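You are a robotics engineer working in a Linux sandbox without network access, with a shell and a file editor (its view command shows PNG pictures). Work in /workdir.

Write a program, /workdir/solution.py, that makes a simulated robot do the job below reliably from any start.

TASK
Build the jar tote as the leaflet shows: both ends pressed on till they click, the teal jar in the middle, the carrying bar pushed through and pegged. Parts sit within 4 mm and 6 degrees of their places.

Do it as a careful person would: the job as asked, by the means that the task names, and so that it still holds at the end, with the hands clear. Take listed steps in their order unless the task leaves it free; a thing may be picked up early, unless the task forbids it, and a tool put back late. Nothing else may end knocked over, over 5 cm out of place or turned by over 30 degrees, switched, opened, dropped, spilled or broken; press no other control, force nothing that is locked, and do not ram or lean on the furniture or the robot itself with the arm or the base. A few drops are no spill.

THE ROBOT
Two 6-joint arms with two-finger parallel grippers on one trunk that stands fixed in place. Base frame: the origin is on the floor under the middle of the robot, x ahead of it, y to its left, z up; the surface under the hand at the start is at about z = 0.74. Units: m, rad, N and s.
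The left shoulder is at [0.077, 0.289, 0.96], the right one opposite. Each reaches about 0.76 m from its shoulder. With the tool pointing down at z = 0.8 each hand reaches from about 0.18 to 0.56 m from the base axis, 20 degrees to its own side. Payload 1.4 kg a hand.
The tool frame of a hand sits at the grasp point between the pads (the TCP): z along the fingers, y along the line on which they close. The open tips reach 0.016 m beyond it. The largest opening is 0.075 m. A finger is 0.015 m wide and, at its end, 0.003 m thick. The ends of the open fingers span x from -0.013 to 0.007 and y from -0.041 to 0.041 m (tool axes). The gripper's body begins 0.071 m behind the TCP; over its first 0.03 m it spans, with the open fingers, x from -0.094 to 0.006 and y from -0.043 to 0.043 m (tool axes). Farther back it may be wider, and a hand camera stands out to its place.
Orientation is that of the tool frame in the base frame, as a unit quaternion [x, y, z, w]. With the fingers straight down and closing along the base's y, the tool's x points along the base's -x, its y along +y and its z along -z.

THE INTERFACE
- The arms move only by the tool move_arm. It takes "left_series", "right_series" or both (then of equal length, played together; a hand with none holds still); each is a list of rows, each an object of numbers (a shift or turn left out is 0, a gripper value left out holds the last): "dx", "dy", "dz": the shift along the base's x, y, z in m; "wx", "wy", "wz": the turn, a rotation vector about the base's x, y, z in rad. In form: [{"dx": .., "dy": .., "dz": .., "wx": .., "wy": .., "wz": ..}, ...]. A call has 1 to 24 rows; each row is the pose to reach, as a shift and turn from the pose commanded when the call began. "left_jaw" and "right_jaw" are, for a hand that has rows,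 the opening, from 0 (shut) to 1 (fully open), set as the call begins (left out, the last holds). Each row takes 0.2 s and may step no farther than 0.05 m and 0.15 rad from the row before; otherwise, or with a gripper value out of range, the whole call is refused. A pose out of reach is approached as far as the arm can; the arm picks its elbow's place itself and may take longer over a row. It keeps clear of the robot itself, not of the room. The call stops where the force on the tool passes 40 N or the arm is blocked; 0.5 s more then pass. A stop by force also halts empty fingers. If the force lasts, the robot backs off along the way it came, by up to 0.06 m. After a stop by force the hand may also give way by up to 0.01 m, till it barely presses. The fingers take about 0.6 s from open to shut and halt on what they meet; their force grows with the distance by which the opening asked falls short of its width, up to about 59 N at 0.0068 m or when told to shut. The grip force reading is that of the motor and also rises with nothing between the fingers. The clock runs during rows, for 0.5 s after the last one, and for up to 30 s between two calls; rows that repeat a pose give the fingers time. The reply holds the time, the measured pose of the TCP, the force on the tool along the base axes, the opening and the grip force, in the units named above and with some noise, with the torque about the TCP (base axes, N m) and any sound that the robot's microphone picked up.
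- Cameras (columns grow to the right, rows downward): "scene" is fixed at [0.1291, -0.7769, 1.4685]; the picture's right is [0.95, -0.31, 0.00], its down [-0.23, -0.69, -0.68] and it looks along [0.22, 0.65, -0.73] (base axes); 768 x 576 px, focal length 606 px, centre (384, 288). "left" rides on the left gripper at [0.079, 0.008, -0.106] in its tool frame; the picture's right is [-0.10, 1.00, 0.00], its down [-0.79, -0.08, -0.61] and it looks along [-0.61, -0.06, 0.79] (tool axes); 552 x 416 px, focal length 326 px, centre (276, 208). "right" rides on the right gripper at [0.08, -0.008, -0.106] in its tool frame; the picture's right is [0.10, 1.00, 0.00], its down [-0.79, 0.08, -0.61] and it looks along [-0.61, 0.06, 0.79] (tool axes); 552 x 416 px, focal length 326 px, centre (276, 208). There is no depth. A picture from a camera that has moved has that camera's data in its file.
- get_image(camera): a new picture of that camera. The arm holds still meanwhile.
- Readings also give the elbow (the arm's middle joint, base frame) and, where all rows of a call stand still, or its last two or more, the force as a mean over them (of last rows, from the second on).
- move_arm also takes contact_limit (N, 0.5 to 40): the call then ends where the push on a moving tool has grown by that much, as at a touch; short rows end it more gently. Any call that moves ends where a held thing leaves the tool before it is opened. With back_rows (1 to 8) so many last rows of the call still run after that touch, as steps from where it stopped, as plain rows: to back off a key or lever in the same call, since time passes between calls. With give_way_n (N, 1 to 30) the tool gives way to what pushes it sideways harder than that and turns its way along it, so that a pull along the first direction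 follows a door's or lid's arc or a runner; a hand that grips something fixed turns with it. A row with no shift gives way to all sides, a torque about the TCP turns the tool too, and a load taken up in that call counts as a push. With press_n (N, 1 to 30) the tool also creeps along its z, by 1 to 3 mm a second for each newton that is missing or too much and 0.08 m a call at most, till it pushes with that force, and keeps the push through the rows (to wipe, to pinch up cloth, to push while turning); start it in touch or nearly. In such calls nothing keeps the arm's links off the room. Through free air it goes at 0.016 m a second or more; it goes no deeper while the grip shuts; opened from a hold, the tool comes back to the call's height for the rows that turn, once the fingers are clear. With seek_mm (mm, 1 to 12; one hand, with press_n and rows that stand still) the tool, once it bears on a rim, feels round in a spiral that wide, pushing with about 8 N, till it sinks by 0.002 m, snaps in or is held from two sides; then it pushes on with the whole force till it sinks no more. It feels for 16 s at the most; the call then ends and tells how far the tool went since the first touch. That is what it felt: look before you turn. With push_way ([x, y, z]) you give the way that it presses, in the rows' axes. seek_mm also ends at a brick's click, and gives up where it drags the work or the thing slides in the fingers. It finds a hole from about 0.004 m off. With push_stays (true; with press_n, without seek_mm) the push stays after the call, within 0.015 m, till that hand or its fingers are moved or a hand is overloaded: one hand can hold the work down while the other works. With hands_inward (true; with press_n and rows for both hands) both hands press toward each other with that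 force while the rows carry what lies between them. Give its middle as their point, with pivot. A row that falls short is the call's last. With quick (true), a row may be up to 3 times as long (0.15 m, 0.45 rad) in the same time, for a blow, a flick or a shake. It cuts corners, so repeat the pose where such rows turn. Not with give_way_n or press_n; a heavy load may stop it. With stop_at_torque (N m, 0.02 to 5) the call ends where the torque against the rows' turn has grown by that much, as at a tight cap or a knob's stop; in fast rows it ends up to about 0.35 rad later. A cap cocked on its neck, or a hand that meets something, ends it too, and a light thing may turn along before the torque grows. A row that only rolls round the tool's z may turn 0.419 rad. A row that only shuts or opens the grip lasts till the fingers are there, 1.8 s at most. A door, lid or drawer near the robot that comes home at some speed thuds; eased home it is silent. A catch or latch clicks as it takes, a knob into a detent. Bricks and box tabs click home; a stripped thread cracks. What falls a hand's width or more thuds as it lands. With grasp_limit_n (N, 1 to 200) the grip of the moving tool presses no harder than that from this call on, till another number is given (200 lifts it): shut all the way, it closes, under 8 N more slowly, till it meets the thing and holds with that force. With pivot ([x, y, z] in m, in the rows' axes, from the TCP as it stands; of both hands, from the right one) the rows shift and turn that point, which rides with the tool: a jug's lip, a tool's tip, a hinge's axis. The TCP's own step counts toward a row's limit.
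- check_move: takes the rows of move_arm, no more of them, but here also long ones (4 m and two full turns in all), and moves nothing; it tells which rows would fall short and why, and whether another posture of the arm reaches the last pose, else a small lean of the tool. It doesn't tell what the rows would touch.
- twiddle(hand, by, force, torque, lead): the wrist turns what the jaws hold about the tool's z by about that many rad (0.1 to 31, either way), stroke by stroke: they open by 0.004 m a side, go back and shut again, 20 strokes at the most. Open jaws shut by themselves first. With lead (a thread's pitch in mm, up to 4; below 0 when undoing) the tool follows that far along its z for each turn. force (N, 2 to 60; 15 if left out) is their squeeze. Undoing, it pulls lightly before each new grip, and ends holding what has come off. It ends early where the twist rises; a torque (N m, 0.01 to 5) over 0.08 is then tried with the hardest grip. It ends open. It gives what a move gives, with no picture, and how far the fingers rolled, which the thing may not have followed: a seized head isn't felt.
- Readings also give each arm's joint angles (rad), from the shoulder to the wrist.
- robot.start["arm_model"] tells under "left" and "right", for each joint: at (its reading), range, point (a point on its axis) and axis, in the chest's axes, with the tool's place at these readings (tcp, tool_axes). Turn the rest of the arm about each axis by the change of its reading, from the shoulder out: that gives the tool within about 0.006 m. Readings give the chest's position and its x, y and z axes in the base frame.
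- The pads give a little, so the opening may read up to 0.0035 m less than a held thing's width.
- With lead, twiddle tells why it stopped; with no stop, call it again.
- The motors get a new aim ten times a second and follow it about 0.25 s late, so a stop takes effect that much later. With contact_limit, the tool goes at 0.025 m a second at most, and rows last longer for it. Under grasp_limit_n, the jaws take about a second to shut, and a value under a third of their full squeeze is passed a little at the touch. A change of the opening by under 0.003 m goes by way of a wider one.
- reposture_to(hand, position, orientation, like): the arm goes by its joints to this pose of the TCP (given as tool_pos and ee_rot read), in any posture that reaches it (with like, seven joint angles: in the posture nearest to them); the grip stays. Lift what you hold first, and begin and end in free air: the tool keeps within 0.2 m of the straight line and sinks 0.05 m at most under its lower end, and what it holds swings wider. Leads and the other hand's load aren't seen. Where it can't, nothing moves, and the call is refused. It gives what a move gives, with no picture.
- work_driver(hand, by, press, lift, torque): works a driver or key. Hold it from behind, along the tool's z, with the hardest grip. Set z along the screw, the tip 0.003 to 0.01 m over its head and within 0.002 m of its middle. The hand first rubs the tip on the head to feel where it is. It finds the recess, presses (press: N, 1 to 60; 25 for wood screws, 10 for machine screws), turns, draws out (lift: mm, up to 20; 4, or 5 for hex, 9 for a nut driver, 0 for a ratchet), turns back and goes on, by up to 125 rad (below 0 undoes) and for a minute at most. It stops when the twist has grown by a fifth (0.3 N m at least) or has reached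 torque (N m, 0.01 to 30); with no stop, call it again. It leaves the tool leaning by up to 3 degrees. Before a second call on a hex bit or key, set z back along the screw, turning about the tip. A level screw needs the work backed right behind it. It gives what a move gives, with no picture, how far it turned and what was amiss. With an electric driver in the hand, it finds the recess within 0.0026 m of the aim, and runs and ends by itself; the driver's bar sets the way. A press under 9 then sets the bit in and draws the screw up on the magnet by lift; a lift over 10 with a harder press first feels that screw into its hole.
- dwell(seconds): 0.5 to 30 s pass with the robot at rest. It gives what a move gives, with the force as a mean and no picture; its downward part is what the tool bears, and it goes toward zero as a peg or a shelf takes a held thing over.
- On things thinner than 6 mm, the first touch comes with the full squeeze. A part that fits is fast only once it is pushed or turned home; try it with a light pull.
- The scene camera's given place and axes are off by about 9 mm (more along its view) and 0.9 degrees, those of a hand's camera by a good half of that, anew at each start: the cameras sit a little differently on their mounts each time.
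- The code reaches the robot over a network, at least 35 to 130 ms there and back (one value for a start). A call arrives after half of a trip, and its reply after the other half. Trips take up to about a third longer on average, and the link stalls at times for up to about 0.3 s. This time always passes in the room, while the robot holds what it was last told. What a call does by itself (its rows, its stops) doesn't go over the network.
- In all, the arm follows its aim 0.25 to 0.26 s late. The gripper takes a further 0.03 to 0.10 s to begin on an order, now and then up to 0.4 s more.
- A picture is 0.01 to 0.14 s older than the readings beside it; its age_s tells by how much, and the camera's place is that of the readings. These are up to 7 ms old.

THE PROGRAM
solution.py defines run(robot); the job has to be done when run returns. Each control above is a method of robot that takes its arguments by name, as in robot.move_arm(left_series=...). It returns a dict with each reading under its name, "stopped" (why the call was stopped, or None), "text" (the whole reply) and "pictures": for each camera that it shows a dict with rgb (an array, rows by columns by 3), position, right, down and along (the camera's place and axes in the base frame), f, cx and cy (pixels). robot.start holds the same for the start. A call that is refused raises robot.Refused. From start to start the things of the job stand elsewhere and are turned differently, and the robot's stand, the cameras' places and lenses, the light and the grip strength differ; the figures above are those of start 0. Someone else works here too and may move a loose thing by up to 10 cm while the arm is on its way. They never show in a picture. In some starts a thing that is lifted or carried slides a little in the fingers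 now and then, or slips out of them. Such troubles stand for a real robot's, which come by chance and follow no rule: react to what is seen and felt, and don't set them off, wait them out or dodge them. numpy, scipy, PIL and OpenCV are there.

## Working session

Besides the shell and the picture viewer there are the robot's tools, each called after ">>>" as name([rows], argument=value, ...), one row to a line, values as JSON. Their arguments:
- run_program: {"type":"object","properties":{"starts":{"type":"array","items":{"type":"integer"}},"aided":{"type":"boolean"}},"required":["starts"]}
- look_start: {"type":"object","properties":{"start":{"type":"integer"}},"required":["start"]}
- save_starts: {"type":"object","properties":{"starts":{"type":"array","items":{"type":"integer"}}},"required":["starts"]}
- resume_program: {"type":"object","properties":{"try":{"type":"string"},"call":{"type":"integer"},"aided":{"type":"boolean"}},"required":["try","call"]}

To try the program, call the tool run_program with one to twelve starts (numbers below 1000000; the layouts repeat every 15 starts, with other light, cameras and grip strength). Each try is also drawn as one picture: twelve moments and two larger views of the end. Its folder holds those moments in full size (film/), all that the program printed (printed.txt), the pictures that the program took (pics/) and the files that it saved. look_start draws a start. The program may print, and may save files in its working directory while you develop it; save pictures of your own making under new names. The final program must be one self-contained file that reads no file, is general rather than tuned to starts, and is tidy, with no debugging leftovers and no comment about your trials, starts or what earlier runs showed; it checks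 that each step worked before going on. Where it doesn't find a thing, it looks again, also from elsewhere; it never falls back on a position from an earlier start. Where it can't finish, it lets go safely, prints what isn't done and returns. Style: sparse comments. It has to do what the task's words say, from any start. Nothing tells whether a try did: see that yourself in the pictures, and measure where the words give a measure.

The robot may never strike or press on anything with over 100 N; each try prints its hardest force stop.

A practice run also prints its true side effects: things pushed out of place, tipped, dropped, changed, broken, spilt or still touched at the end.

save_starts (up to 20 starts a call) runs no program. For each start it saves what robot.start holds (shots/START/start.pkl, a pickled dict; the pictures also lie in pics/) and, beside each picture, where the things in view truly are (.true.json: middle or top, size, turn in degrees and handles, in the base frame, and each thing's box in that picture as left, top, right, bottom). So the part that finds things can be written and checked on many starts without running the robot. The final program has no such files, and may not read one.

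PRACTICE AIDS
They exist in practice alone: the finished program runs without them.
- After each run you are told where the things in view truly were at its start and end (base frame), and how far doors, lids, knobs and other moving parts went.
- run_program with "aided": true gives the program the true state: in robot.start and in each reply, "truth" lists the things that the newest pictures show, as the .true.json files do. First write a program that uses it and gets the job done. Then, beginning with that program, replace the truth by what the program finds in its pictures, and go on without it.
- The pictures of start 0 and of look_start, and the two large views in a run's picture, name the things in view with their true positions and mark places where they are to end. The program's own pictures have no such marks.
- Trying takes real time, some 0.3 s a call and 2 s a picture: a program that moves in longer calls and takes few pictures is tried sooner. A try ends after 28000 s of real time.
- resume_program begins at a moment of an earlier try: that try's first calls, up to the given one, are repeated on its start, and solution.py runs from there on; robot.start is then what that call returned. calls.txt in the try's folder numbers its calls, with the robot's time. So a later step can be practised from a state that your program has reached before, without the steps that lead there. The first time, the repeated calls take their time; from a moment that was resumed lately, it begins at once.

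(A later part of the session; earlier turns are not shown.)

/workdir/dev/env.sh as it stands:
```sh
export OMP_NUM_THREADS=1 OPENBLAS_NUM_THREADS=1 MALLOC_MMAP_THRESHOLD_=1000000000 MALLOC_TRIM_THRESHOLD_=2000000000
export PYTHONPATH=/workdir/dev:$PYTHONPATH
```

View /workdir/dev/m1.png

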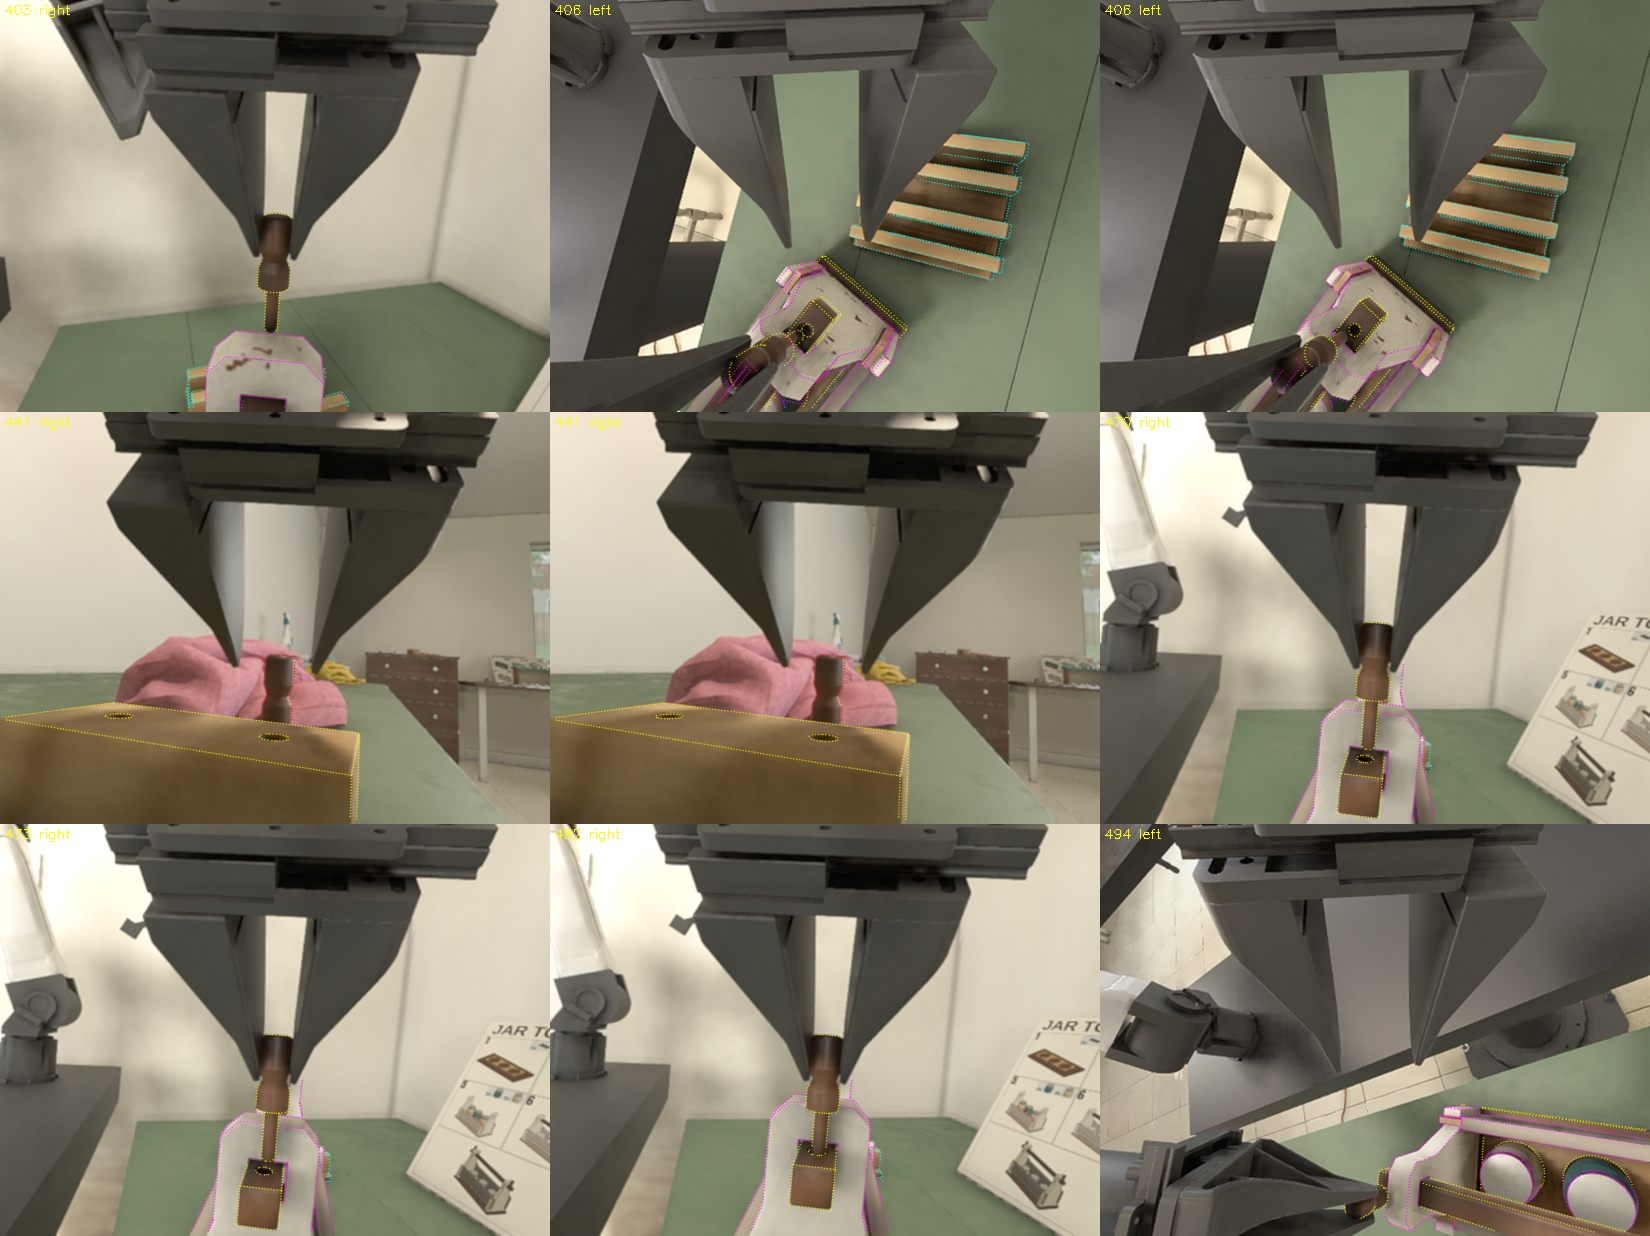

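```bash
cd /workdir/dev; . ./env.sh; python t_c.py 029_start12 | cut -c1-200 | head -90; python looks.py 029_start12 560 479p:0.5,0.8,0.12 479:0.5,0.8,0.12 482p:0.5,0.8,0.12 484p:0.5,0.8,0.12 484:0.5,0.8,0.12 499p:0.5,0.8,0.12
```

```text
== 029_start12
379 l + bar 0.6 true [0.1] pegs [] true [] ends [np.float64(115.1), np.float64(-115.0)]
383 r + bar 0.6 true [0.1] pegs [] true [] ends [np.float64(115.4), np.float64(-113.4)]
384 l + bar 0.1 true [0.1] pegs [] true [] ends [np.float64(115.3), np.float64(-113.2)]
389 r   bar 0.1 true [0.1] pegs [] true [] ends [np.float64(115.3), np.float64(-113.2)]
391 r   bar 0.1 true [0.1] pegs [] true [] ends [np.float64(115.3), np.float64(-113.2)]
398 r   bar 0.1 true [0.1] pegs [] true [] ends [np.float64(115.3), np.float64(-113.2)]
401 r ? bar 0.2 true [0.1] pegs [np.float64(-131.0)] true [-129.0] ends [np.float64(115.3), np.float64(-113.2)]
403 r ? bar 0.2 true [0.1] pegs [np.float64(-132.3)] true [-131.2] ends [np.float64(115.3), np.float64(-113.2)]
406 l + bar 0.7 true [0.1] pegs [np.float64(-104.0)] true [-130.8] ends [np.float64(115.5), np.float64(-113.3)]
409 l + bar 1.0 true [0.1] pegs [np.float64(-103.9)] true [-130.8] ends [np.float64(115.6), np.float64(-113.3)]
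411 l + bar 1.2 true [0.1] pegs [np.float64(-103.9)] true [-130.4] ends [np.float64(115.7), np.float64(-113.3)]
414 r ? bar 1.2 true [0.1] pegs [np.float64(-151.8)] true [-133.8] ends [np.float64(115.7), np.float64(-113.3)]
417 r ? bar 1.2 true [0.1] pegs [np.float64(-132.3)] true [-125.3] ends [np.float64(115.7), np.float64(-113.3)]
419 l + bar 1.3 true [0.1] pegs [np.float64(-125.7)] true [-126.2] ends [np.float64(115.7), np.float64(-113.3)]
421 l + bar 1.4 true [0.1] pegs [np.float64(-131.8)] true [-133.4] ends [np.float64(115.8), np.float64(-113.3)]
424 l + bar 1.5 true [0.1] pegs [np.float64(-130.2)] true [-132.1] ends [np.float64(115.8), np.float64(-113.3)]
427 l + bar 0.3 true [-1.7] pegs [np.float64(-131.2)] true [-133.4] ends [np.float64(115.8), np.float64(-113.3)]
429 l + bar -0.3 true [-3.0] pegs [np.float64(-132.2)] true [-134.3] ends [np.float64(115.7), np.float64(-113.2)]
433 r ? bar -0.3 true [-3.0] pegs [np.float64(-133.1)] true [-134.3] ends [np.float64(115.7), np.float64(-113.2)]
434 l + bar -0.1 true [-3.0] pegs [np.float64(-132.7)] true [-134.3] ends [np.float64(115.8), np.float64(-113.2)]
439 r   bar -0.1 true [-3.0] pegs [np.float64(-132.7)] true [-134.3] ends [np.float64(115.8), np.float64(-113.2)]
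441 r   bar -0.1 true [-3.0] pegs [np.float64(-132.7)] true [-134.3] ends [np.float64(115.8), np.float64(-113.2)]
444 r + bar -1.0 true [-3.0] pegs [np.float64(-133.0)] true [-134.3] ends [np.float64(115.8), np.float64(-113.3)]
446 r + bar -1.1 true [-3.0] pegs [np.float64(-133.1)] true [-134.3] ends [np.float64(115.8), np.float64(-113.3)]
448 r + bar -1.2 true [-3.0] pegs [np.float64(-133.2)] true [-134.3] ends [np.float64(115.8), np.float64(-113.3)]
449 s ? bar -1.2 true [-3.0] pegs [np.float64(-133.2)] true [-134.3] ends [np.float64(115.8), np.float64(-113.3)]
452 r   bar -1.2 true [-3.0] pegs [np.float64(-133.2)] true [-134.3] ends [np.float64(115.8), np.float64(-113.3)]
454 r   bar -1.2 true [-3.0] pegs [np.float64(-133.2)] true [-134.3] ends [np.float64(115.8), np.float64(-113.3)]
458 r   bar -1.2 true [-3.0] pegs [np.float64(-133.2)] true [-134.3] ends [np.float64(115.8), np.float64(-113.3)]
461 r + bar -1.4 true [-3.0] pegs [np.float64(-133.2), np.float64(129.6)] true [131.2, -134.3] ends [np.float64(115.8), np.float64(-113.3)]
463 r + bar -1.4 true [-3.0] pegs [np.float64(-133.3), np.float64(129.0)] true [131.0, -134.3] ends [np.float64(115.8), np.float64(-113.3)]
467 r + bar -1.5 true [-3.0] pegs [np.float64(-133.3), np.float64(128.7)] true [130.6, -134.3] ends [np.float64(115.8), np.float64(-113.3)]
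470 r + bar -1.5 true [-3.0] pegs [np.float64(-133.3), np.float64(128.7)] true [131.0, -134.3] ends [np.float64(115.8), np.float64(-113.3)]
473 r + bar -1.6 true [-3.0] pegs [np.float64(-133.3), np.float64(128.7)] true [131.5, -134.3] ends [np.float64(115.8), np.float64(-113.3)]
476 r + bar -1.6 true [-3.0] pegs [np.float64(-133.3), np.float64(128.6)] true [131.5, -134.3] ends [np.float64(115.8), np.float64(-113.3)]
479 r + bar -1.7 true [-3.0] pegs [np.float64(-133.3), np.float64(129.3)] true [131.9, -134.3] ends [np.float64(115.8), np.float64(-113.3)]
482 r + bar -1.3 true [-2.1] pegs [np.float64(-133.4), np.float64(126.8)] true [130.2, -133.0] ends [np.float64(115.8), np.float64(-113.3)]
484 r + bar -4.7 true [-5.6] pegs [np.float64(-133.4), np.float64(122.3)] true [126.3, -136.5] ends [np.float64(115.8), np.float64(-113.3)]
486 r + bar -5.0 true [-5.6] pegs [np.float64(-133.4), np.float64(125.8)] true [128.5, -136.5] ends [np.float64(115.8), np.float64(-113.3)]
487 r + bar -5.1 true [-5.6] pegs [np.float64(-133.4), np.float64(126.1)] true [128.5, -136.5] ends [np.float64(115.8), np.float64(-113.3)]
490 l + bar -5.1 true [-5.6] pegs [np.float64(-133.4), np.float64(129.3)] true [127.6, -136.5] ends [np.float64(115.8), np.float64(-113.3)]
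494 l + bar -5.1 true [-5.6] pegs [np.float64(-133.4), np.float64(126.7)] true [125.4, -136.5] ends [np.float64(115.8), np.float64(-113.3)]
497 l + bar -5.0 true [-5.6] pegs [np.float64(-133.4), np.float64(126.4)] true [125.8, -137.4] ends [np.float64(115.8), np.float64(-113.3)]
499 r + bar -5.5 true [-5.6] pegs [np.float64(-133.4), np.float64(125.2)] true [125.8, -137.4] ends [np.float64(115.8), np.float64(-113.3)]
500 l + bar -5.1 true [-5.6] pegs [np.float64(-133.4), np.float64(126.4)] true [125.8, -137.4] ends [np.float64(115.8), np.float64(-113.3)]
502 l + bar -5.0 true [-5.6] pegs [np.float64(-133.4), np.float64(127.0)] true [125.8, -137.4] ends [np.float64(115.8), np.float64(-113.3)]
505 l + bar -4.9 true [-4.7] pegs [np.float64(-133.4), np.float64(126.6)] true [126.3, -136.5] ends [np.float64(115.8), np.float64(-113.3)]
507 r + bar -5.4 true [-4.7] pegs [np.float64(-133.4), np.float64(125.1)] true [126.7, -136.5] ends [np.float64(115.8), np.float64(-113.3)]
508 l + bar -5.0 true [-4.7] pegs [np.float64(-133.4), np.float64(126.4)] true [126.7, -136.5] ends [np.float64(115.8), np.float64(-113.3)]
512 l + bar -5.1 true [-4.7] pegs [np.float64(-133.4), np.float64(126.4)] true [126.3, -136.5] ends [np.float64(115.8), np.float64(-113.3)]
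514 l + bar -5.1 true [-4.7] pegs [np.float64(-133.4), np.float64(126.6)] true [125.8, -136.5] ends [np.float64(115.8), np.float64(-113.3)]
517 l + bar -5.2 true [-5.6] pegs [np.float64(-133.4), np.float64(126.3)] true [126.3, -136.5] ends [np.float64(115.8), np.float64(-113.3)]
519 r + bar -5.6 true [-5.6] pegs [np.float64(-133.4), np.float64(124.9)] true [125.8, -136.5] ends [np.float64(115.8), np.float64(-113.3)]
520 l + bar -5.2 true [-5.6] pegs [np.float64(-133.4), np.float64(126.1)] true [125.8, -136.5] ends [np.float64(115.8), np.float64(-113.3)]
522 l + bar -5.2 true [-5.6] pegs [np.float64(-133.4), np.float64(126.6)] true [125.4, -136.5] ends [np.float64(115.8), np.float64(-113.3)]
525 l + bar -5.1 true [-5.2] pegs [np.float64(-133.4), np.float64(126.5)] true [125.8, -136.1] ends [np.float64(115.8), np.float64(-113.3)]
527 r + bar -5.9 true [-5.2] pegs [np.float64(-133.4), np.float64(125.0)] true [126.2, -136.1] ends [np.float64(115.8), np.float64(-113.3)]
528 l + bar -5.3 true [-5.2] pegs [np.float64(-133.4), np.float64(126.2)] true [126.2, -136.1] ends [np.float64(115.8), np.float64(-113.3)]
530 l + bar -5.1 true [-5.2] pegs [np.float64(-133.4), np.float64(126.4)] true [126.2, -136.1] ends [np.float64(115.8), np.float64(-113.3)]
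532 l + bar -5.1 true [-5.2] pegs [np.float64(-133.4), np.float64(126.9)] true [126.2, -136.1] ends [np.float64(115.8), np.float64(-113.3)]
535 l + bar -4.8 true [-5.2] pegs [np.float64(-133.4), np.float64(126.9)] true [125.8, -137.0] ends [np.float64(115.8), np.float64(-113.3)]
537 r + bar -5.5 true [-5.2] pegs [np.float64(-133.4), np.float64(125.0)] true [125.8, -137.0] ends [np.float64(115.8), np.float64(-113.3)]
542 r ? bar -5.5 true [-4.3] pegs [np.float64(-133.4)] true [-136.1] ends [np.float64(115.8), np.float64(-113.3)]
546 r ? bar -5.3 true [-4.3] pegs [np.float64(-133.4)] true [-136.1] ends [np.float64(115.8), np.float64(-113.3)]
549 r + bar -5.4 true [-4.3] pegs [np.float64(-133.4)] true [-136.1] ends [np.float64(115.8), np.float64(-113.3)]
551 r + bar -5.3 true [-4.3] pegs [np.float64(-133.4)] true [-136.1] ends [np.float64(115.8), np.float64(-113.3)]
554 r + bar -5.6 true [-4.6] pegs [np.float64(-133.4)] true [-135.9] ends [np.float64(115.8), np.float64(-113.3)]
555 r + bar -5.6 true [-4.6] pegs [np.float64(-133.4)] true [-135.9] ends [np.float64(115.8), np.float64(-113.3)]
557 r + bar -9.3 true [-8.7] pegs [np.float64(-133.4)] true [-140.0] ends [np.float64(115.7), np.float64(-113.3)]
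559 r + bar -4.6 true [-3.9] pegs [np.float64(-133.4)] true [-135.2] ends [np.float64(115.8), np.float64(-113.3)]
561 r + bar -1.7 true [-1.1] pegs [np.float64(-133.4)] true [-132.4] ends [np.float64(115.9), np.float64(-113.3)]
565 r + bar -1.3 true [-1.1] pegs [np.float64(-133.4)] true [-132.4] ends [np.float64(115.9), np.float64(-112.4)]
568 r ? bar -1.3 true [-1.1] pegs [np.float64(-133.4)] true [-132.4] ends [np.float64(115.9), np.float64(-112.2)]
570 r ? bar -1.3 true [-1.1] pegs [np.float64(-133.4)] true [-132.4] ends [np.float64(115.9), np.float64(-112.3)]
574 r ? bar -1.3 true [-1.1] pegs [np.float64(-133.4)] true [-132.4] ends [np.float64(115.9), np.float64(-112.3)]
577 r + bar -1.0 true [-1.1] pegs [np.float64(-133.4), np.float64(128.7)] true [131.2, -132.4] ends [np.float64(115.9), np.float64(-112.3)]
579 r + bar -1.1 true [-1.1] pegs [np.float64(-133.4), np.float64(129.5)] true [133.0, -132.4] ends [np.float64(115.9), np.float64(-112.3)]
582 l + bar -1.9 true [-1.1] pegs [np.float64(-133.4), np.float64(131.4)] true [133.0, -132.4] ends [np.float64(115.9), np.float64(-112.2)]
584 l + bar -1.7 true [-1.1] pegs [np.float64(-133.4), np.float64(129.4)] true [130.4, -132.4] ends [np.float64(115.9), np.float64(-112.2)]
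587 l + bar -1.7 true [-1.1] pegs [np.float64(-133.4), np.float64(130.9)] true [130.8, -132.4] ends [np.float64(115.9), np.float64(-112.2)]
590 l + bar -1.5 true [-1.1] pegs [np.float64(-133.4), np.float64(131.3)] true [131.2, -132.4] ends [np.float64(115.9), np.float64(-112.2)]
592 l + bar -1.6 true [-1.1] pegs [np.float64(-133.4), np.float64(130.5)] true [129.9, -132.8] ends [np.float64(115.9), np.float64(-112.2)]
594 r + bar -2.1 true [-1.5] pegs [np.float64(-133.4), np.float64(127.9)] true [129.9, -132.8] ends [np.float64(115.9), np.float64(-112.2)]
595 l + bar -1.6 true [-1.5] pegs [np.float64(-133.4), np.float64(129.3)] true [129.9, -132.8] ends [np.float64(115.9), np.float64(-112.2)]
597 l + bar -1.5 true [-1.5] pegs [np.float64(-133.4), np.float64(129.8)] true [129.0, -132.8] ends [np.float64(115.9), np.float64(-112.2)]
599 l + bar -1.5 true [-1.5] pegs [np.float64(-133.4), np.float64(130.0)] true [129.0, -132.8] ends [np.float64(115.9), np.float64(-112.2)]
602 l + bar -4.3 true [-4.6] pegs [np.float64(-133.4), np.float64(127.4)] true [126.7, -136.5] ends [np.float64(115.9), np.float64(-112.2)]
604 r + bar -5.5 true [-4.6] pegs [np.float64(-133.4), np.float64(124.7)] true [126.4, -136.5] ends [np.float64(115.9), np.float64(-112.2)]
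605 l + bar -4.7 true [-4.6] pegs [np.float64(-133.4), np.float64(126.6)] true [126.4, -136.5] ends [np.float64(115.9), np.float64(-112.2)]
```

View /workdir/dev/m1.png

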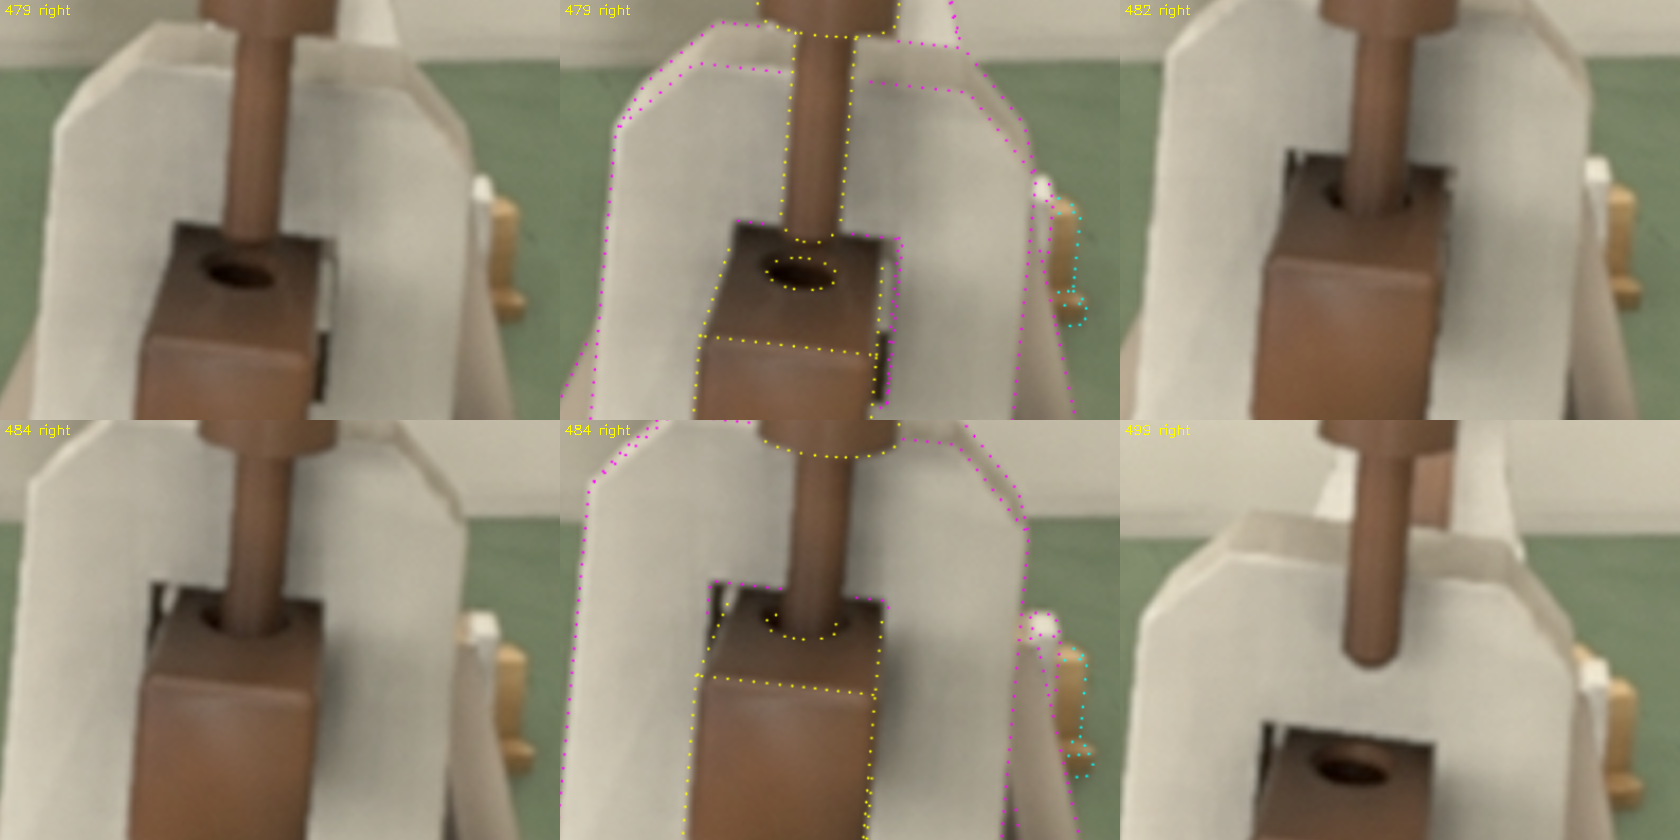

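```bash
cd /workdir/runs; for r in 105 113 118; do echo "=== $r"; awk '/plan peg/{f=1} f' 029_start$r/live.txt | grep -v "^\S* \S* \S*    \(near\|high\)" | cut -c1-170 | head -75; done
```

```text
=== 105
[387 t756 c105] plan peg 1.904 left [ 0.  0. 45.] [ 0.87  0.   -0.5 ] tip 0
[390 t762 c105] look left peg-*0.32/0.4/85 peg-0.34/0.4/59
[390 t762 c105] TROUBLE the peg is not where it was
[390 t762 c105] == checkpoint 25
[390 t762 c105] lost peg [ 0.64 -0.03  0.77]
[400 t780 c108] found peg [ 0.24 -0.51  0.76] [-0.02  0.01  1.  ] 0.97 0.55 64 0.92
[402 t786 c108] plan peg 2.396 right [ 0.  0. 45.] [ 0.5   0.   -0.87] tip 0
[405 t793 c109] look right peg+*0.89/0.4/75
[405 t793 c109] confirm [-0.4  0.8 -0.4 -0.4 -0.2 -0.1]
[407 t796 c109] look right peg+*0.90/0.4/83
[407 t796 c109] confirm [-0.8 -0.   0.7 -0.1  0.1  0. ]
[408 t798 c109] at grasp [-0.1  1.3  0.5 -0.2 -0.2 -0. ]
[409 t800 c109] width 0.0128
[411 t803 c109] look right peg+*0.92/0.3/61
[411 t803 c109] hold [-1.9  0.5  0.4 -0.4 -0.2  0.3]
[411 t803 c109] == checkpoint 26
[412 t806 c109] DROP peg 7 45 [ 0.32 -0.44  0.87]
[413 t808 c109]    >>  thud 
[414 t809 c109] TROUBLE dev drop
[414 t809 c109] == checkpoint 27
[414 t809 c109] lost peg [ 0.32 -0.44  0.87]
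[419 t820 c110] found peg [ 0.63 -0.04  0.78] [0.19 0.02 0.98] 0.85 0.72 23 0.99
[422 t823 c111] plan peg 3.166 right [ 0.  0. 45.] [ 0.5   0.   -0.87] tip 0
[425 t831 c112] look right peg-*0.49/0.5/79
[425 t831 c112] TROUBLE the peg is not where it was
[425 t831 c112] == checkpoint 28
[425 t831 c112] lost peg [ 0.64 -0.03  0.77]
[428 t837 c112] found peg [ 0.62 -0.04  0.78] [-0.07  0.2   0.98] 0.81 0.66 25 0.99
[430 t840 c113] plan peg 2.951 right [ 0.  0. 45.] [ 0.5   0.   -0.87] tip 0
[432 t845 c113] look right peg?0.39/0.6/25 peg+*0.57/0.5/70
[432 t845 c113] confirm [-3.   1.7 29.5 -0.9  4.7  1.2]
[432 t845 c113] TROUBLE the peg has shifted
[432 t845 c113] == checkpoint 29
[432 t845 c113] plan peg 3.267 right [ 0.  0. 45.] [ 0.64  0.   -0.77] tip 0
[434 t847 c113] look right peg-*0.49/0.5/85
[434 t847 c113] TROUBLE the peg is not where it was
[434 t847 c113] == checkpoint 30
[434 t847 c113] lost peg [ 0.65 -0.03  0.76]
[439 t856 c114] found peg [ 0.68 -0.07  0.75] [0.37 0.67 0.65] 0.90 0.91 15 0.83
[442 t861 c116] found peg [ 0.31 -0.45  0.75] [-1.   -0.01  0.02] 0.99 0.74 39 0.87
[444 t865 c116] plan peg 6 right [ 0.  0. 45.] [ 0.77  0.   -0.64] tip 0
[447 t872 c116] look right peg-*0.37/0.6/85
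[447 t872 c116] TROUBLE the peg is not where it was
[447 t872 c116] == checkpoint 31
[447 t872 c116] lost peg [ 0.65 -0.15  0.77]
[450 t880 c117] found peg [ 0.64 -0.03  0.77] [ 0.19 -0.03  0.98] 0.88 0.69 25 1.00
[452 t883 c118] plan peg 3.221 left [ 0.  0. 45.] [ 0.87  0.   -0.5 ] tip 0
[457 t895 c118] look left peg-*0.35/0.4/95
[457 t895 c118] TROUBLE the peg is not where it was
[459 t901 c118] UNDONE ['peg', 'peg'] troubles 8 MB 222
=== 113
[509 t1030 c141] plan peg 2.133 left [ 0.  0. 45.] [ 0.87  0.   -0.5 ] tip 0
[514 t1046 c141] look left flo+0.88/0.8/243 peg+*0.81/0.4/89
[514 t1046 c141] confirm [-1.1  0.2  1.1 -0.1 -0.1 -0.1]
[516 t1048 c142] look left flo+0.84/0.7/305 peg-*0.75/0.2/91
[516 t1048 c142] TROUBLE the peg is not where it was
[516 t1048 c142] == checkpoint 29
[516 t1048 c142] lost peg [ 0.31 -0.18  0.77]
[525 t1071 c145] found peg [ 0.31 -0.18  0.77] [ 0.01 -0.07  1.  ] 0.97 0.61 25 0.86
[526 t1071 c146] plan peg 2.534 left [ 0.  0. 45.] [ 0.77  0.   -0.64] tip 0
[530 t1084 c146] look left flo+0.90/0.8/239 peg+*0.82/0.3/89
[530 t1084 c146] confirm [-0.5 -0.8  1.3  1.1 -0.9 -1.4]
[532 t1087 c147] look left flo+0.85/0.7/317 peg-*0.75/0.2/88
[532 t1087 c147] TROUBLE the peg is not where it was
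[532 t1087 c147] == checkpoint 30
[532 t1087 c147] lost peg [ 0.31 -0.18  0.77]
[537 t1101 c148] found peg [ 0.32 -0.18  0.77] [-0.27 -0.35  0.9 ] 0.99 0.63 23 0.89
[541 t1109 c149] plan peg 3.761 left [ 0.  0. 45.] [ 0.77  0.   -0.64] tip 0
[546 t1123 c150] look left flo+0.78/0.7/169 peg-*0.28/0.2/84
[546 t1123 c150] TROUBLE the peg is not where it was
[546 t1123 c150] == checkpoint 31
[546 t1123 c150] lost peg [ 0.32 -0.18  0.77]
[555 t1147 c152] found peg [ 0.32 -0.18  0.78] [ 0.27 -0.43  0.86] 0.95 0.63 21 0.91
[558 t1153 c154] found peg [ 0.32 -0.17  0.76] [0.01 0.   1.  ] 0.97 0.50 29 0.96
[565 t1167 c156] plan peg 2.934 left [ 0.  0. 45.] [ 0.87  0.   -0.5 ] tip 0
[568 t1175 c156] look left flo+0.88/0.8/244 peg+*0.82/0.3/92
[568 t1175 c156] confirm [-0.6  0.4  0.4 -0.2  0.4  0.1]
[570 t1177 c156] look left flo+0.85/0.7/307 peg+*0.80/0.4/93
[570 t1177 c156] confirm [-0.8  0.7  0.3 -0.1 -0.4  0.2]
[571 t1179 c156] at grasp [-0.2 -0.6  1.3 -0.1  0.1  0.1]
[572 t1181 c156] width 0.0128
[574 t1184 c157] look left flo+0.80/0.8/232 peg+*0.86/0.5/78
[574 t1184 c157] hold [ 1.4  0.2  1.2 -0.2 -0.3  0.2]
[574 t1184 c157] == checkpoint 32
[577 t1192 c157] look left flo+0.96/0.8/193 bar+*0.89/0.5/32 peg+*0.90/0.6/81
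[577 t1192 c157]    hover [[-1.0, -4.0, 2.1]] tilt [-1.  -0.2 -0.1] sd 0.45  F [ 0.2 -0.4  1.5]
[579 t1194 c158] look left flo+0.94/0.9/163 bar+*0.96/0.6/53 peg+*0.88/0.5/81
[583 t1199 c158] look left flo+0.96/0.9/178 bar+*0.94/0.5/56 peg+*0.87/0.5/82
[583 t1199 c158]    seen [[0.1, -0.6, 0.7]] tilt [ 0.2 -0.1  0. ] sd 0.37  F [0.2 0.9 0.6]
[585 t1207 c158]    in [[-1.4, -0.5, 3.2]] tilt [-0.5  0.5 -0.1] sd 0.59  F [-1.4 -0.2  0.7]
[586 t1207 c158] look left flo+0.97/0.9/179 bar+*0.93/0.8/57 peg+*0.84/0.5/71
[586 t1207 c158]    seen [[-2.7, -0.2, 3.6]] tilt [-0.4  0.4 -0.1] sd 0.81  F [-1.4 -0.2  0.7]
[587 t1210 c158]    in [[-0.4, -0.1, -0.3]] tilt [0.1 0.1 0.1] sd 0.91  F [-0.2 -0.3  1.7]
[588 t1210 c159] look left flo+0.95/0.9/189 bar+*0.97/0.9/46 peg+*0.78/0.5/49
[588 t1210 c159]    seen [[-1.1, -0.1, 0.3]] tilt [0.3 0.  0.1] sd 1.05  F [-0.2 -0.3  1.7]
[592 t1216 c159] look left flo+0.99/0.8/154 bar+*0.96/0.7/33 peg+*0.83/0.7/57
[592 t1216 c160] watch 339 [0.54 0.57 0.58 0.59]
[595 t1228 c163] look left flo+*0.91/0.5/700 sta+0.87/0.6/135 peg+*0.95/0.6/55
[595 t1228 c164] watch 182 [0.58 0.59 0.59 0.59]
[598 t1236 c165] look right flo+*0.86/0.5/1028 sta+0.89/0.7/84 peg+*0.85/0.9/41
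[598 t1236 c165] left [-5.  -0.7 -0.5 -0.3  0.3  0. ] 0 True
[598 t1236 c165] TROUBLE the peg does not sit well
[598 t1236 c165] == checkpoint 33
[598 t1236 c165] plan bar 0.3563 right [-60.   0.   2.] [ 0.26  0.   -0.97] tip 0
[603 t1255 c166] look right flo+0.84/0.4/650 bar+*0.93/0.8/133
[603 t1255 c166] confirm [-0.  -1.1 -0.1 -0.3  0.  -0.1]
[605 t1258 c166] look right flo+0.87/0.5/563 bar+*0.93/0.6/146
[605 t1258 c166] confirm [-2.2 -0.5  0.2 -0.4  0.   0. ]
[606 t1260 c166] at grasp [-0.8 -0.5  1.  -0.   0.  -0.1]
[607 t1262 c166] width 0.0153
[608 t1262 c167] look right flo+0.89/0.5/511 bar+*0.93/0.4/86
[608 t1262 c167] hold [ 0.1  0.1  0.5 -0.4  0.3 -0. ]
[608 t1262 c167] == checkpoint 34
[609 t1262 c167] look right flo+*0.89/0.5/236 bar+*0.96/0.5/83 sta+0.93/0.8/167 end+*0.94/0.9/217 end+*1.03/0.4/16
[609 t1262 c167]    hover [[5.4, -0.1, -0.3]] tilt [-0.5 -0.2  0. ] sd 0.61 [np.float64(-0.2), np.float64(-0.1)] F [ 0.1  0.  -0.6]
[611 t1264 c167] look right flo+*0.86/0.5/250 bar+*0.91/0.5/74 sta+0.91/0.8/164 end+*0.93/0.9/199 end+*1.03/0.4/18
[613 t1266 c168] look right flo+*0.89/0.5/214 bar+*0.93/0.4/86 sta+0.92/0.8/162 end+*0.93/0.9/205 end+*1.02/0.5/14
[613 t1266 c168]    seen [[-0.9, 0.8, -0.4]] tilt [-0.1  0.2  0. ] sd 0.54 [np.float64(-0.2), np.float64(-0.0)] F [3.4 2.3 1.5]
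[614 t1268 c168]    in [[-1.3, 0.2, -0.1]] tilt [-0.  -0.2  0.1] sd 0.58 [np.float64(-0.2), np.float64(-0.0)] F [2.  2.4 0.5]
[615 t1268 c168] look right flo+*0.90/0.6/197 bar+*0.94/0.4/97 sta+0.95/0.8/160 end+*0.93/1.0/232 end+*1.03/0.4/15
[615 t1268 c168]    seen [[-0.9, -0.6, -0.1]] tilt [-0.1 -0.2  0. ] sd 0.50 [np.float64(-0.2), np.float64(0.1)] F [2.  2.4 0.5]
[619 t1274 c169] look right flo+*0.80/0.3/369 bar+*0.93/0.7/135 sta+0.92/0.8/148 end+*0.98/0.9/117 end+*0.99/0.7/49
[619 t1274 c169] left [-1.2 -0.6 -0.2 -0.3 -0.   0. ] 0 True
[619 t1274 c169] == checkpoint 35
[619 t1274 c169] plan peg 1.938 left [ 0.  0. 45.] [-0.87  0.   -0.5 ] tip 0
[624 t1289 c170]    wide peg 0.67 33 -> 0.90 41 [-1.6 -4.6 -0.8  1.7 -1.7  0.8]
=== 118
[424 t834 c105] plan peg 1.119 right [ 0.  0. 45.] [ 0.64  0.   -0.77] tip 0
[427 t841 c105] look right flo+0.92/0.8/441 peg+*0.92/0.7/84
[427 t841 c105] confirm [-0.2  0.1  0.1  0.1  0.1 -0.1]
[429 t844 c105] look right flo+0.91/0.8/342 peg+*0.95/0.6/88
[429 t844 c105] confirm [-0.3 -0.  -0.5  0.2  0.2 -0.1]
[430 t847 c105] at grasp [ 1.3  0.2  0.   0.3 -0.6  0.3]
[431 t849 c105] width 0.0125
[433 t853 c105] look right peg+*0.92/0.7/65
[433 t853 c105] hold [-0.7  0.5  0.8 -0.5  0.5  0.5]
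[433 t853 c105] == checkpoint 25
[434 t856 c105] DROP peg 9 31 [ 0.28 -0.21  0.9 ]
[435 t857 c105]    >>  thud 
[436 t859 c105] TROUBLE dev drop
[436 t859 c105] == checkpoint 26
[436 t859 c105] lost peg [ 0.28 -0.21  0.9 ]
[438 t863 c106] found peg [ 0.35 -0.13  0.77] [-0.94  0.04 -0.33] 0.80 0.89 37 0.78
[442 t871 c107] plan bar 0.8466 right [-60.   0.   2.] [ 0.71  0.   -0.71] tip 0
[445 t878 c107] look right flo+0.92/0.9/304 bar+*0.98/0.6/65
[445 t878 c107] confirm [ 0.8  0.3 -1.1  0.2  0.2 -0.2]
[447 t881 c107]    wide bar 0.69 108 -> 0.86 97 [ 0.2 -0.8  0.6 -0.3 -0.  -0.3]
[447 t881 c107] look right flo+0.90/0.9/303 bar+*0.86/0.9/97
[447 t881 c107] confirm [-0.3  1.2  0.2  0.3 -0.1 -0.3]
[450 t886 c107] at grasp [-0.9  0.6  0.3  0.1 -0.1  0.2]
[451 t887 c107] width 0.0149
[452 t887 c108] look right flo+0.87/0.9/298 bar+*0.82/0.9/133
[452 t887 c108] hold [ 1.5 -0.2 -0.9  0.   0.4  0.3]
[452 t887 c108] == checkpoint 27
[453 t887 c108] look right flo+*0.99/0.5/24 end+*0.87/0.9/274 end?* bar+*0.84/0.8/133
[453 t887 c108]    hover [[8.6, -0.9, -0.9]] tilt [ 0.1 -0.4 -0. ] sd 0.24 [np.float64(0.2), np.float64(2.1)] F [ 1.2 -0.6 -0.3]
[455 t890 c108] look right flo+*0.95/0.5/14 end+*0.89/0.9/286 end?* bar+*0.78/0.8/126
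[457 t892 c108] look right flo+*0.99/0.5/24 end+*0.88/0.9/257 end?* bar+*0.85/0.8/133
[457 t892 c108]    seen [[-0.2, -0.2, -0.4]] tilt [-0.4 -0.4 -0.1] sd 0.22 [np.float64(0.1), np.float64(2.1)] F [0.6 0.1 0.4]
[458 t893 c108]    in [[1.3, -1.1, -0.4]] tilt [-0.2 -0.3 -0.1] sd 0.44 [np.float64(0.1), np.float64(2.1)] F [1.6 1.4 0.7]
[459 t893 c109] look right flo+*0.97/0.5/29 end+*0.89/0.9/252 end?* bar+*0.86/0.8/136
[459 t893 c109]    seen [[0.7, -0.0, -0.6]] tilt [-0.4 -0.2 -0. ] sd 0.28 [np.float64(0.0), np.float64(2.1)] F [1.6 1.4 0.7]
[463 t899 c109] look right flo?* sta+0.98/0.9/60 end+*0.97/1.0/164 end+*0.95/0.9/78 bar+*0.85/0.6/70
[463 t899 c109] left [ 0.8  0.3 -0.7 -0.  -0.  -0.1] 0 True
[463 t899 c109] == checkpoint 28
[463 t899 c115] plan peg inf left [ 0.  0. 45.] [0.77 0.   0.64] tip 0
[463 t899 c115] TROUBLE no hand can take the peg
[463 t899 c115] == checkpoint 29
[463 t899 c120] plan peg inf left [ 0.  0. 45.] [0.77 0.   0.64] tip 0
[463 t899 c120] TROUBLE no hand can take the peg
[463 t899 c120] == checkpoint 30
[463 t899 c126] plan peg inf left [ 0.  0. 45.] [0.77 0.   0.64] tip 0
[463 t899 c126] TROUBLE no hand can take the peg
[463 t899 c126] == checkpoint 31
[463 t899 c131] plan peg inf left [ 0.  0. 45.] [0.77 0.   0.64] tip 0
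[463 t899 c131] TROUBLE no hand can take the peg
[463 t899 c131] == checkpoint 32
[463 t899 c136] plan peg inf left [ 0.  0. 45.] [0.77 0.   0.64] tip 0
[463 t899 c136] TROUBLE no hand can take the peg
[463 t899 c136] == checkpoint 33
[463 t899 c142] plan peg inf left [ 0.  0. 45.] [0.77 0.   0.64] tip 0
[463 t899 c142] TROUBLE no hand can take the peg
[465 t937 c142] UNDONE ['peg', 'peg'] troubles 8 MB 254
```

```bash
cd /workdir/dev; . ./env.sh; python looks.py 029_start105 550 390 425 434; cp m1.png m2.png;  python looks.py 029_start113 550 516p:0.5,0.62,0.15 516:0.5,0.62,0.15 546; python - <<'E'
import cv2,numpy as np
cv2.imwrite('m2.png',np.vstack([cv2.imread('m2.png'),cv2.imread('m1.png')]))
E
python looks.py 029_start118 550 438 442 445;  python - <<'E'
import cv2,numpy as np
cv2.imwrite('m2.png',np.vstack([cv2.imread('m2.png'),cv2.imread('m1.png')]))
E
grep -n "found\|lacking" /workdir/runs/029_start105/live.txt | head -30
```

```text
1:[3 t7 c2] found floor [ 0.39 -0.03  0.75] [ 0. -0.  1.] 0.92 0.60 353 0.96
2:[3 t7 c2] found slat [0.26 0.2  0.75] [-0. -0.  1.] 0.98 0.81 104 1.00
3:[3 t7 c2] found slat [ 0.3  -0.    0.75] [0. 0. 1.] 0.97 0.75 140 0.99
5:[5 t11 c4] found full stand [0.52 0.22 0.83] [ 0. -0.  1.] 0.90 0.91 249 0.78
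6:[5 t11 c5] found peg [ 0.64 -0.04  0.77] [0. 0. 1.] 0.86 0.68 25 0.92
7:[5 t11 c5] found peg [ 0.65 -0.16  0.77] [ 0. -0.  1.] 0.80 0.66 28 0.89
9:[7 t15 c5] found bar [ 0.4  -0.24  0.75] [0. 0. 1.] 0.97 0.88 153 1.00
10:[7 t15 c6] found teal jar [ 0.26 -0.32  0.77] [ 0. -0.  1.] 0.95 0.69 61 0.55
11:[7 t15 c6] found jar [ 0.45 -0.33  0.77] [ 0. -0.  1.] 0.99 0.84 86 0.98
12:[7 t15 c6] found jar [ 0.33 -0.32  0.77] [ 0. -0.  1.] 0.96 0.79 98 0.98
14:[8 t15 c7] found block [ 0.3  -0.41  0.75] [-0. -0.  1.] 0.94 0.79 129 0.98
16:[10 t22 c8] found slat [ 0.48 -0.04  0.75] [0. 0. 1.] 1.01 0.83 95 0.59
22:[21 t42 c12] found slat [0.4  0.27 0.75] [ 0. -0.  1.] 0.96 0.81 186 0.90
23:[27 t52 c13] lacking [] 0.43 (np.float64(0.6590000000000004), np.float64(0.03000000000000047))
159:[158 t313 c48] found slat [0.41 0.23 0.77] [-0.21  0.98 -0.03] 0.99 0.92 187 0.99
389:[400 t780 c108] found peg [ 0.24 -0.51  0.76] [-0.02  0.01  1.  ] 0.97 0.55 64 0.92
405:[419 t820 c110] found peg [ 0.63 -0.04  0.78] [0.19 0.02 0.98] 0.85 0.72 23 0.99
411:[428 t837 c112] found peg [ 0.62 -0.04  0.78] [-0.07  0.2   0.98] 0.81 0.66 25 0.99
422:[439 t856 c114] found peg [ 0.68 -0.07  0.75] [0.37 0.67 0.65] 0.90 0.91 15 0.83
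423:[442 t861 c116] found peg [ 0.31 -0.45  0.75] [-1.   -0.01  0.02] 0.99 0.74 39 0.87
429:[450 t880 c117] found peg [ 0.64 -0.03  0.77] [ 0.19 -0.03  0.98] 0.88 0.69 25 1.00
```

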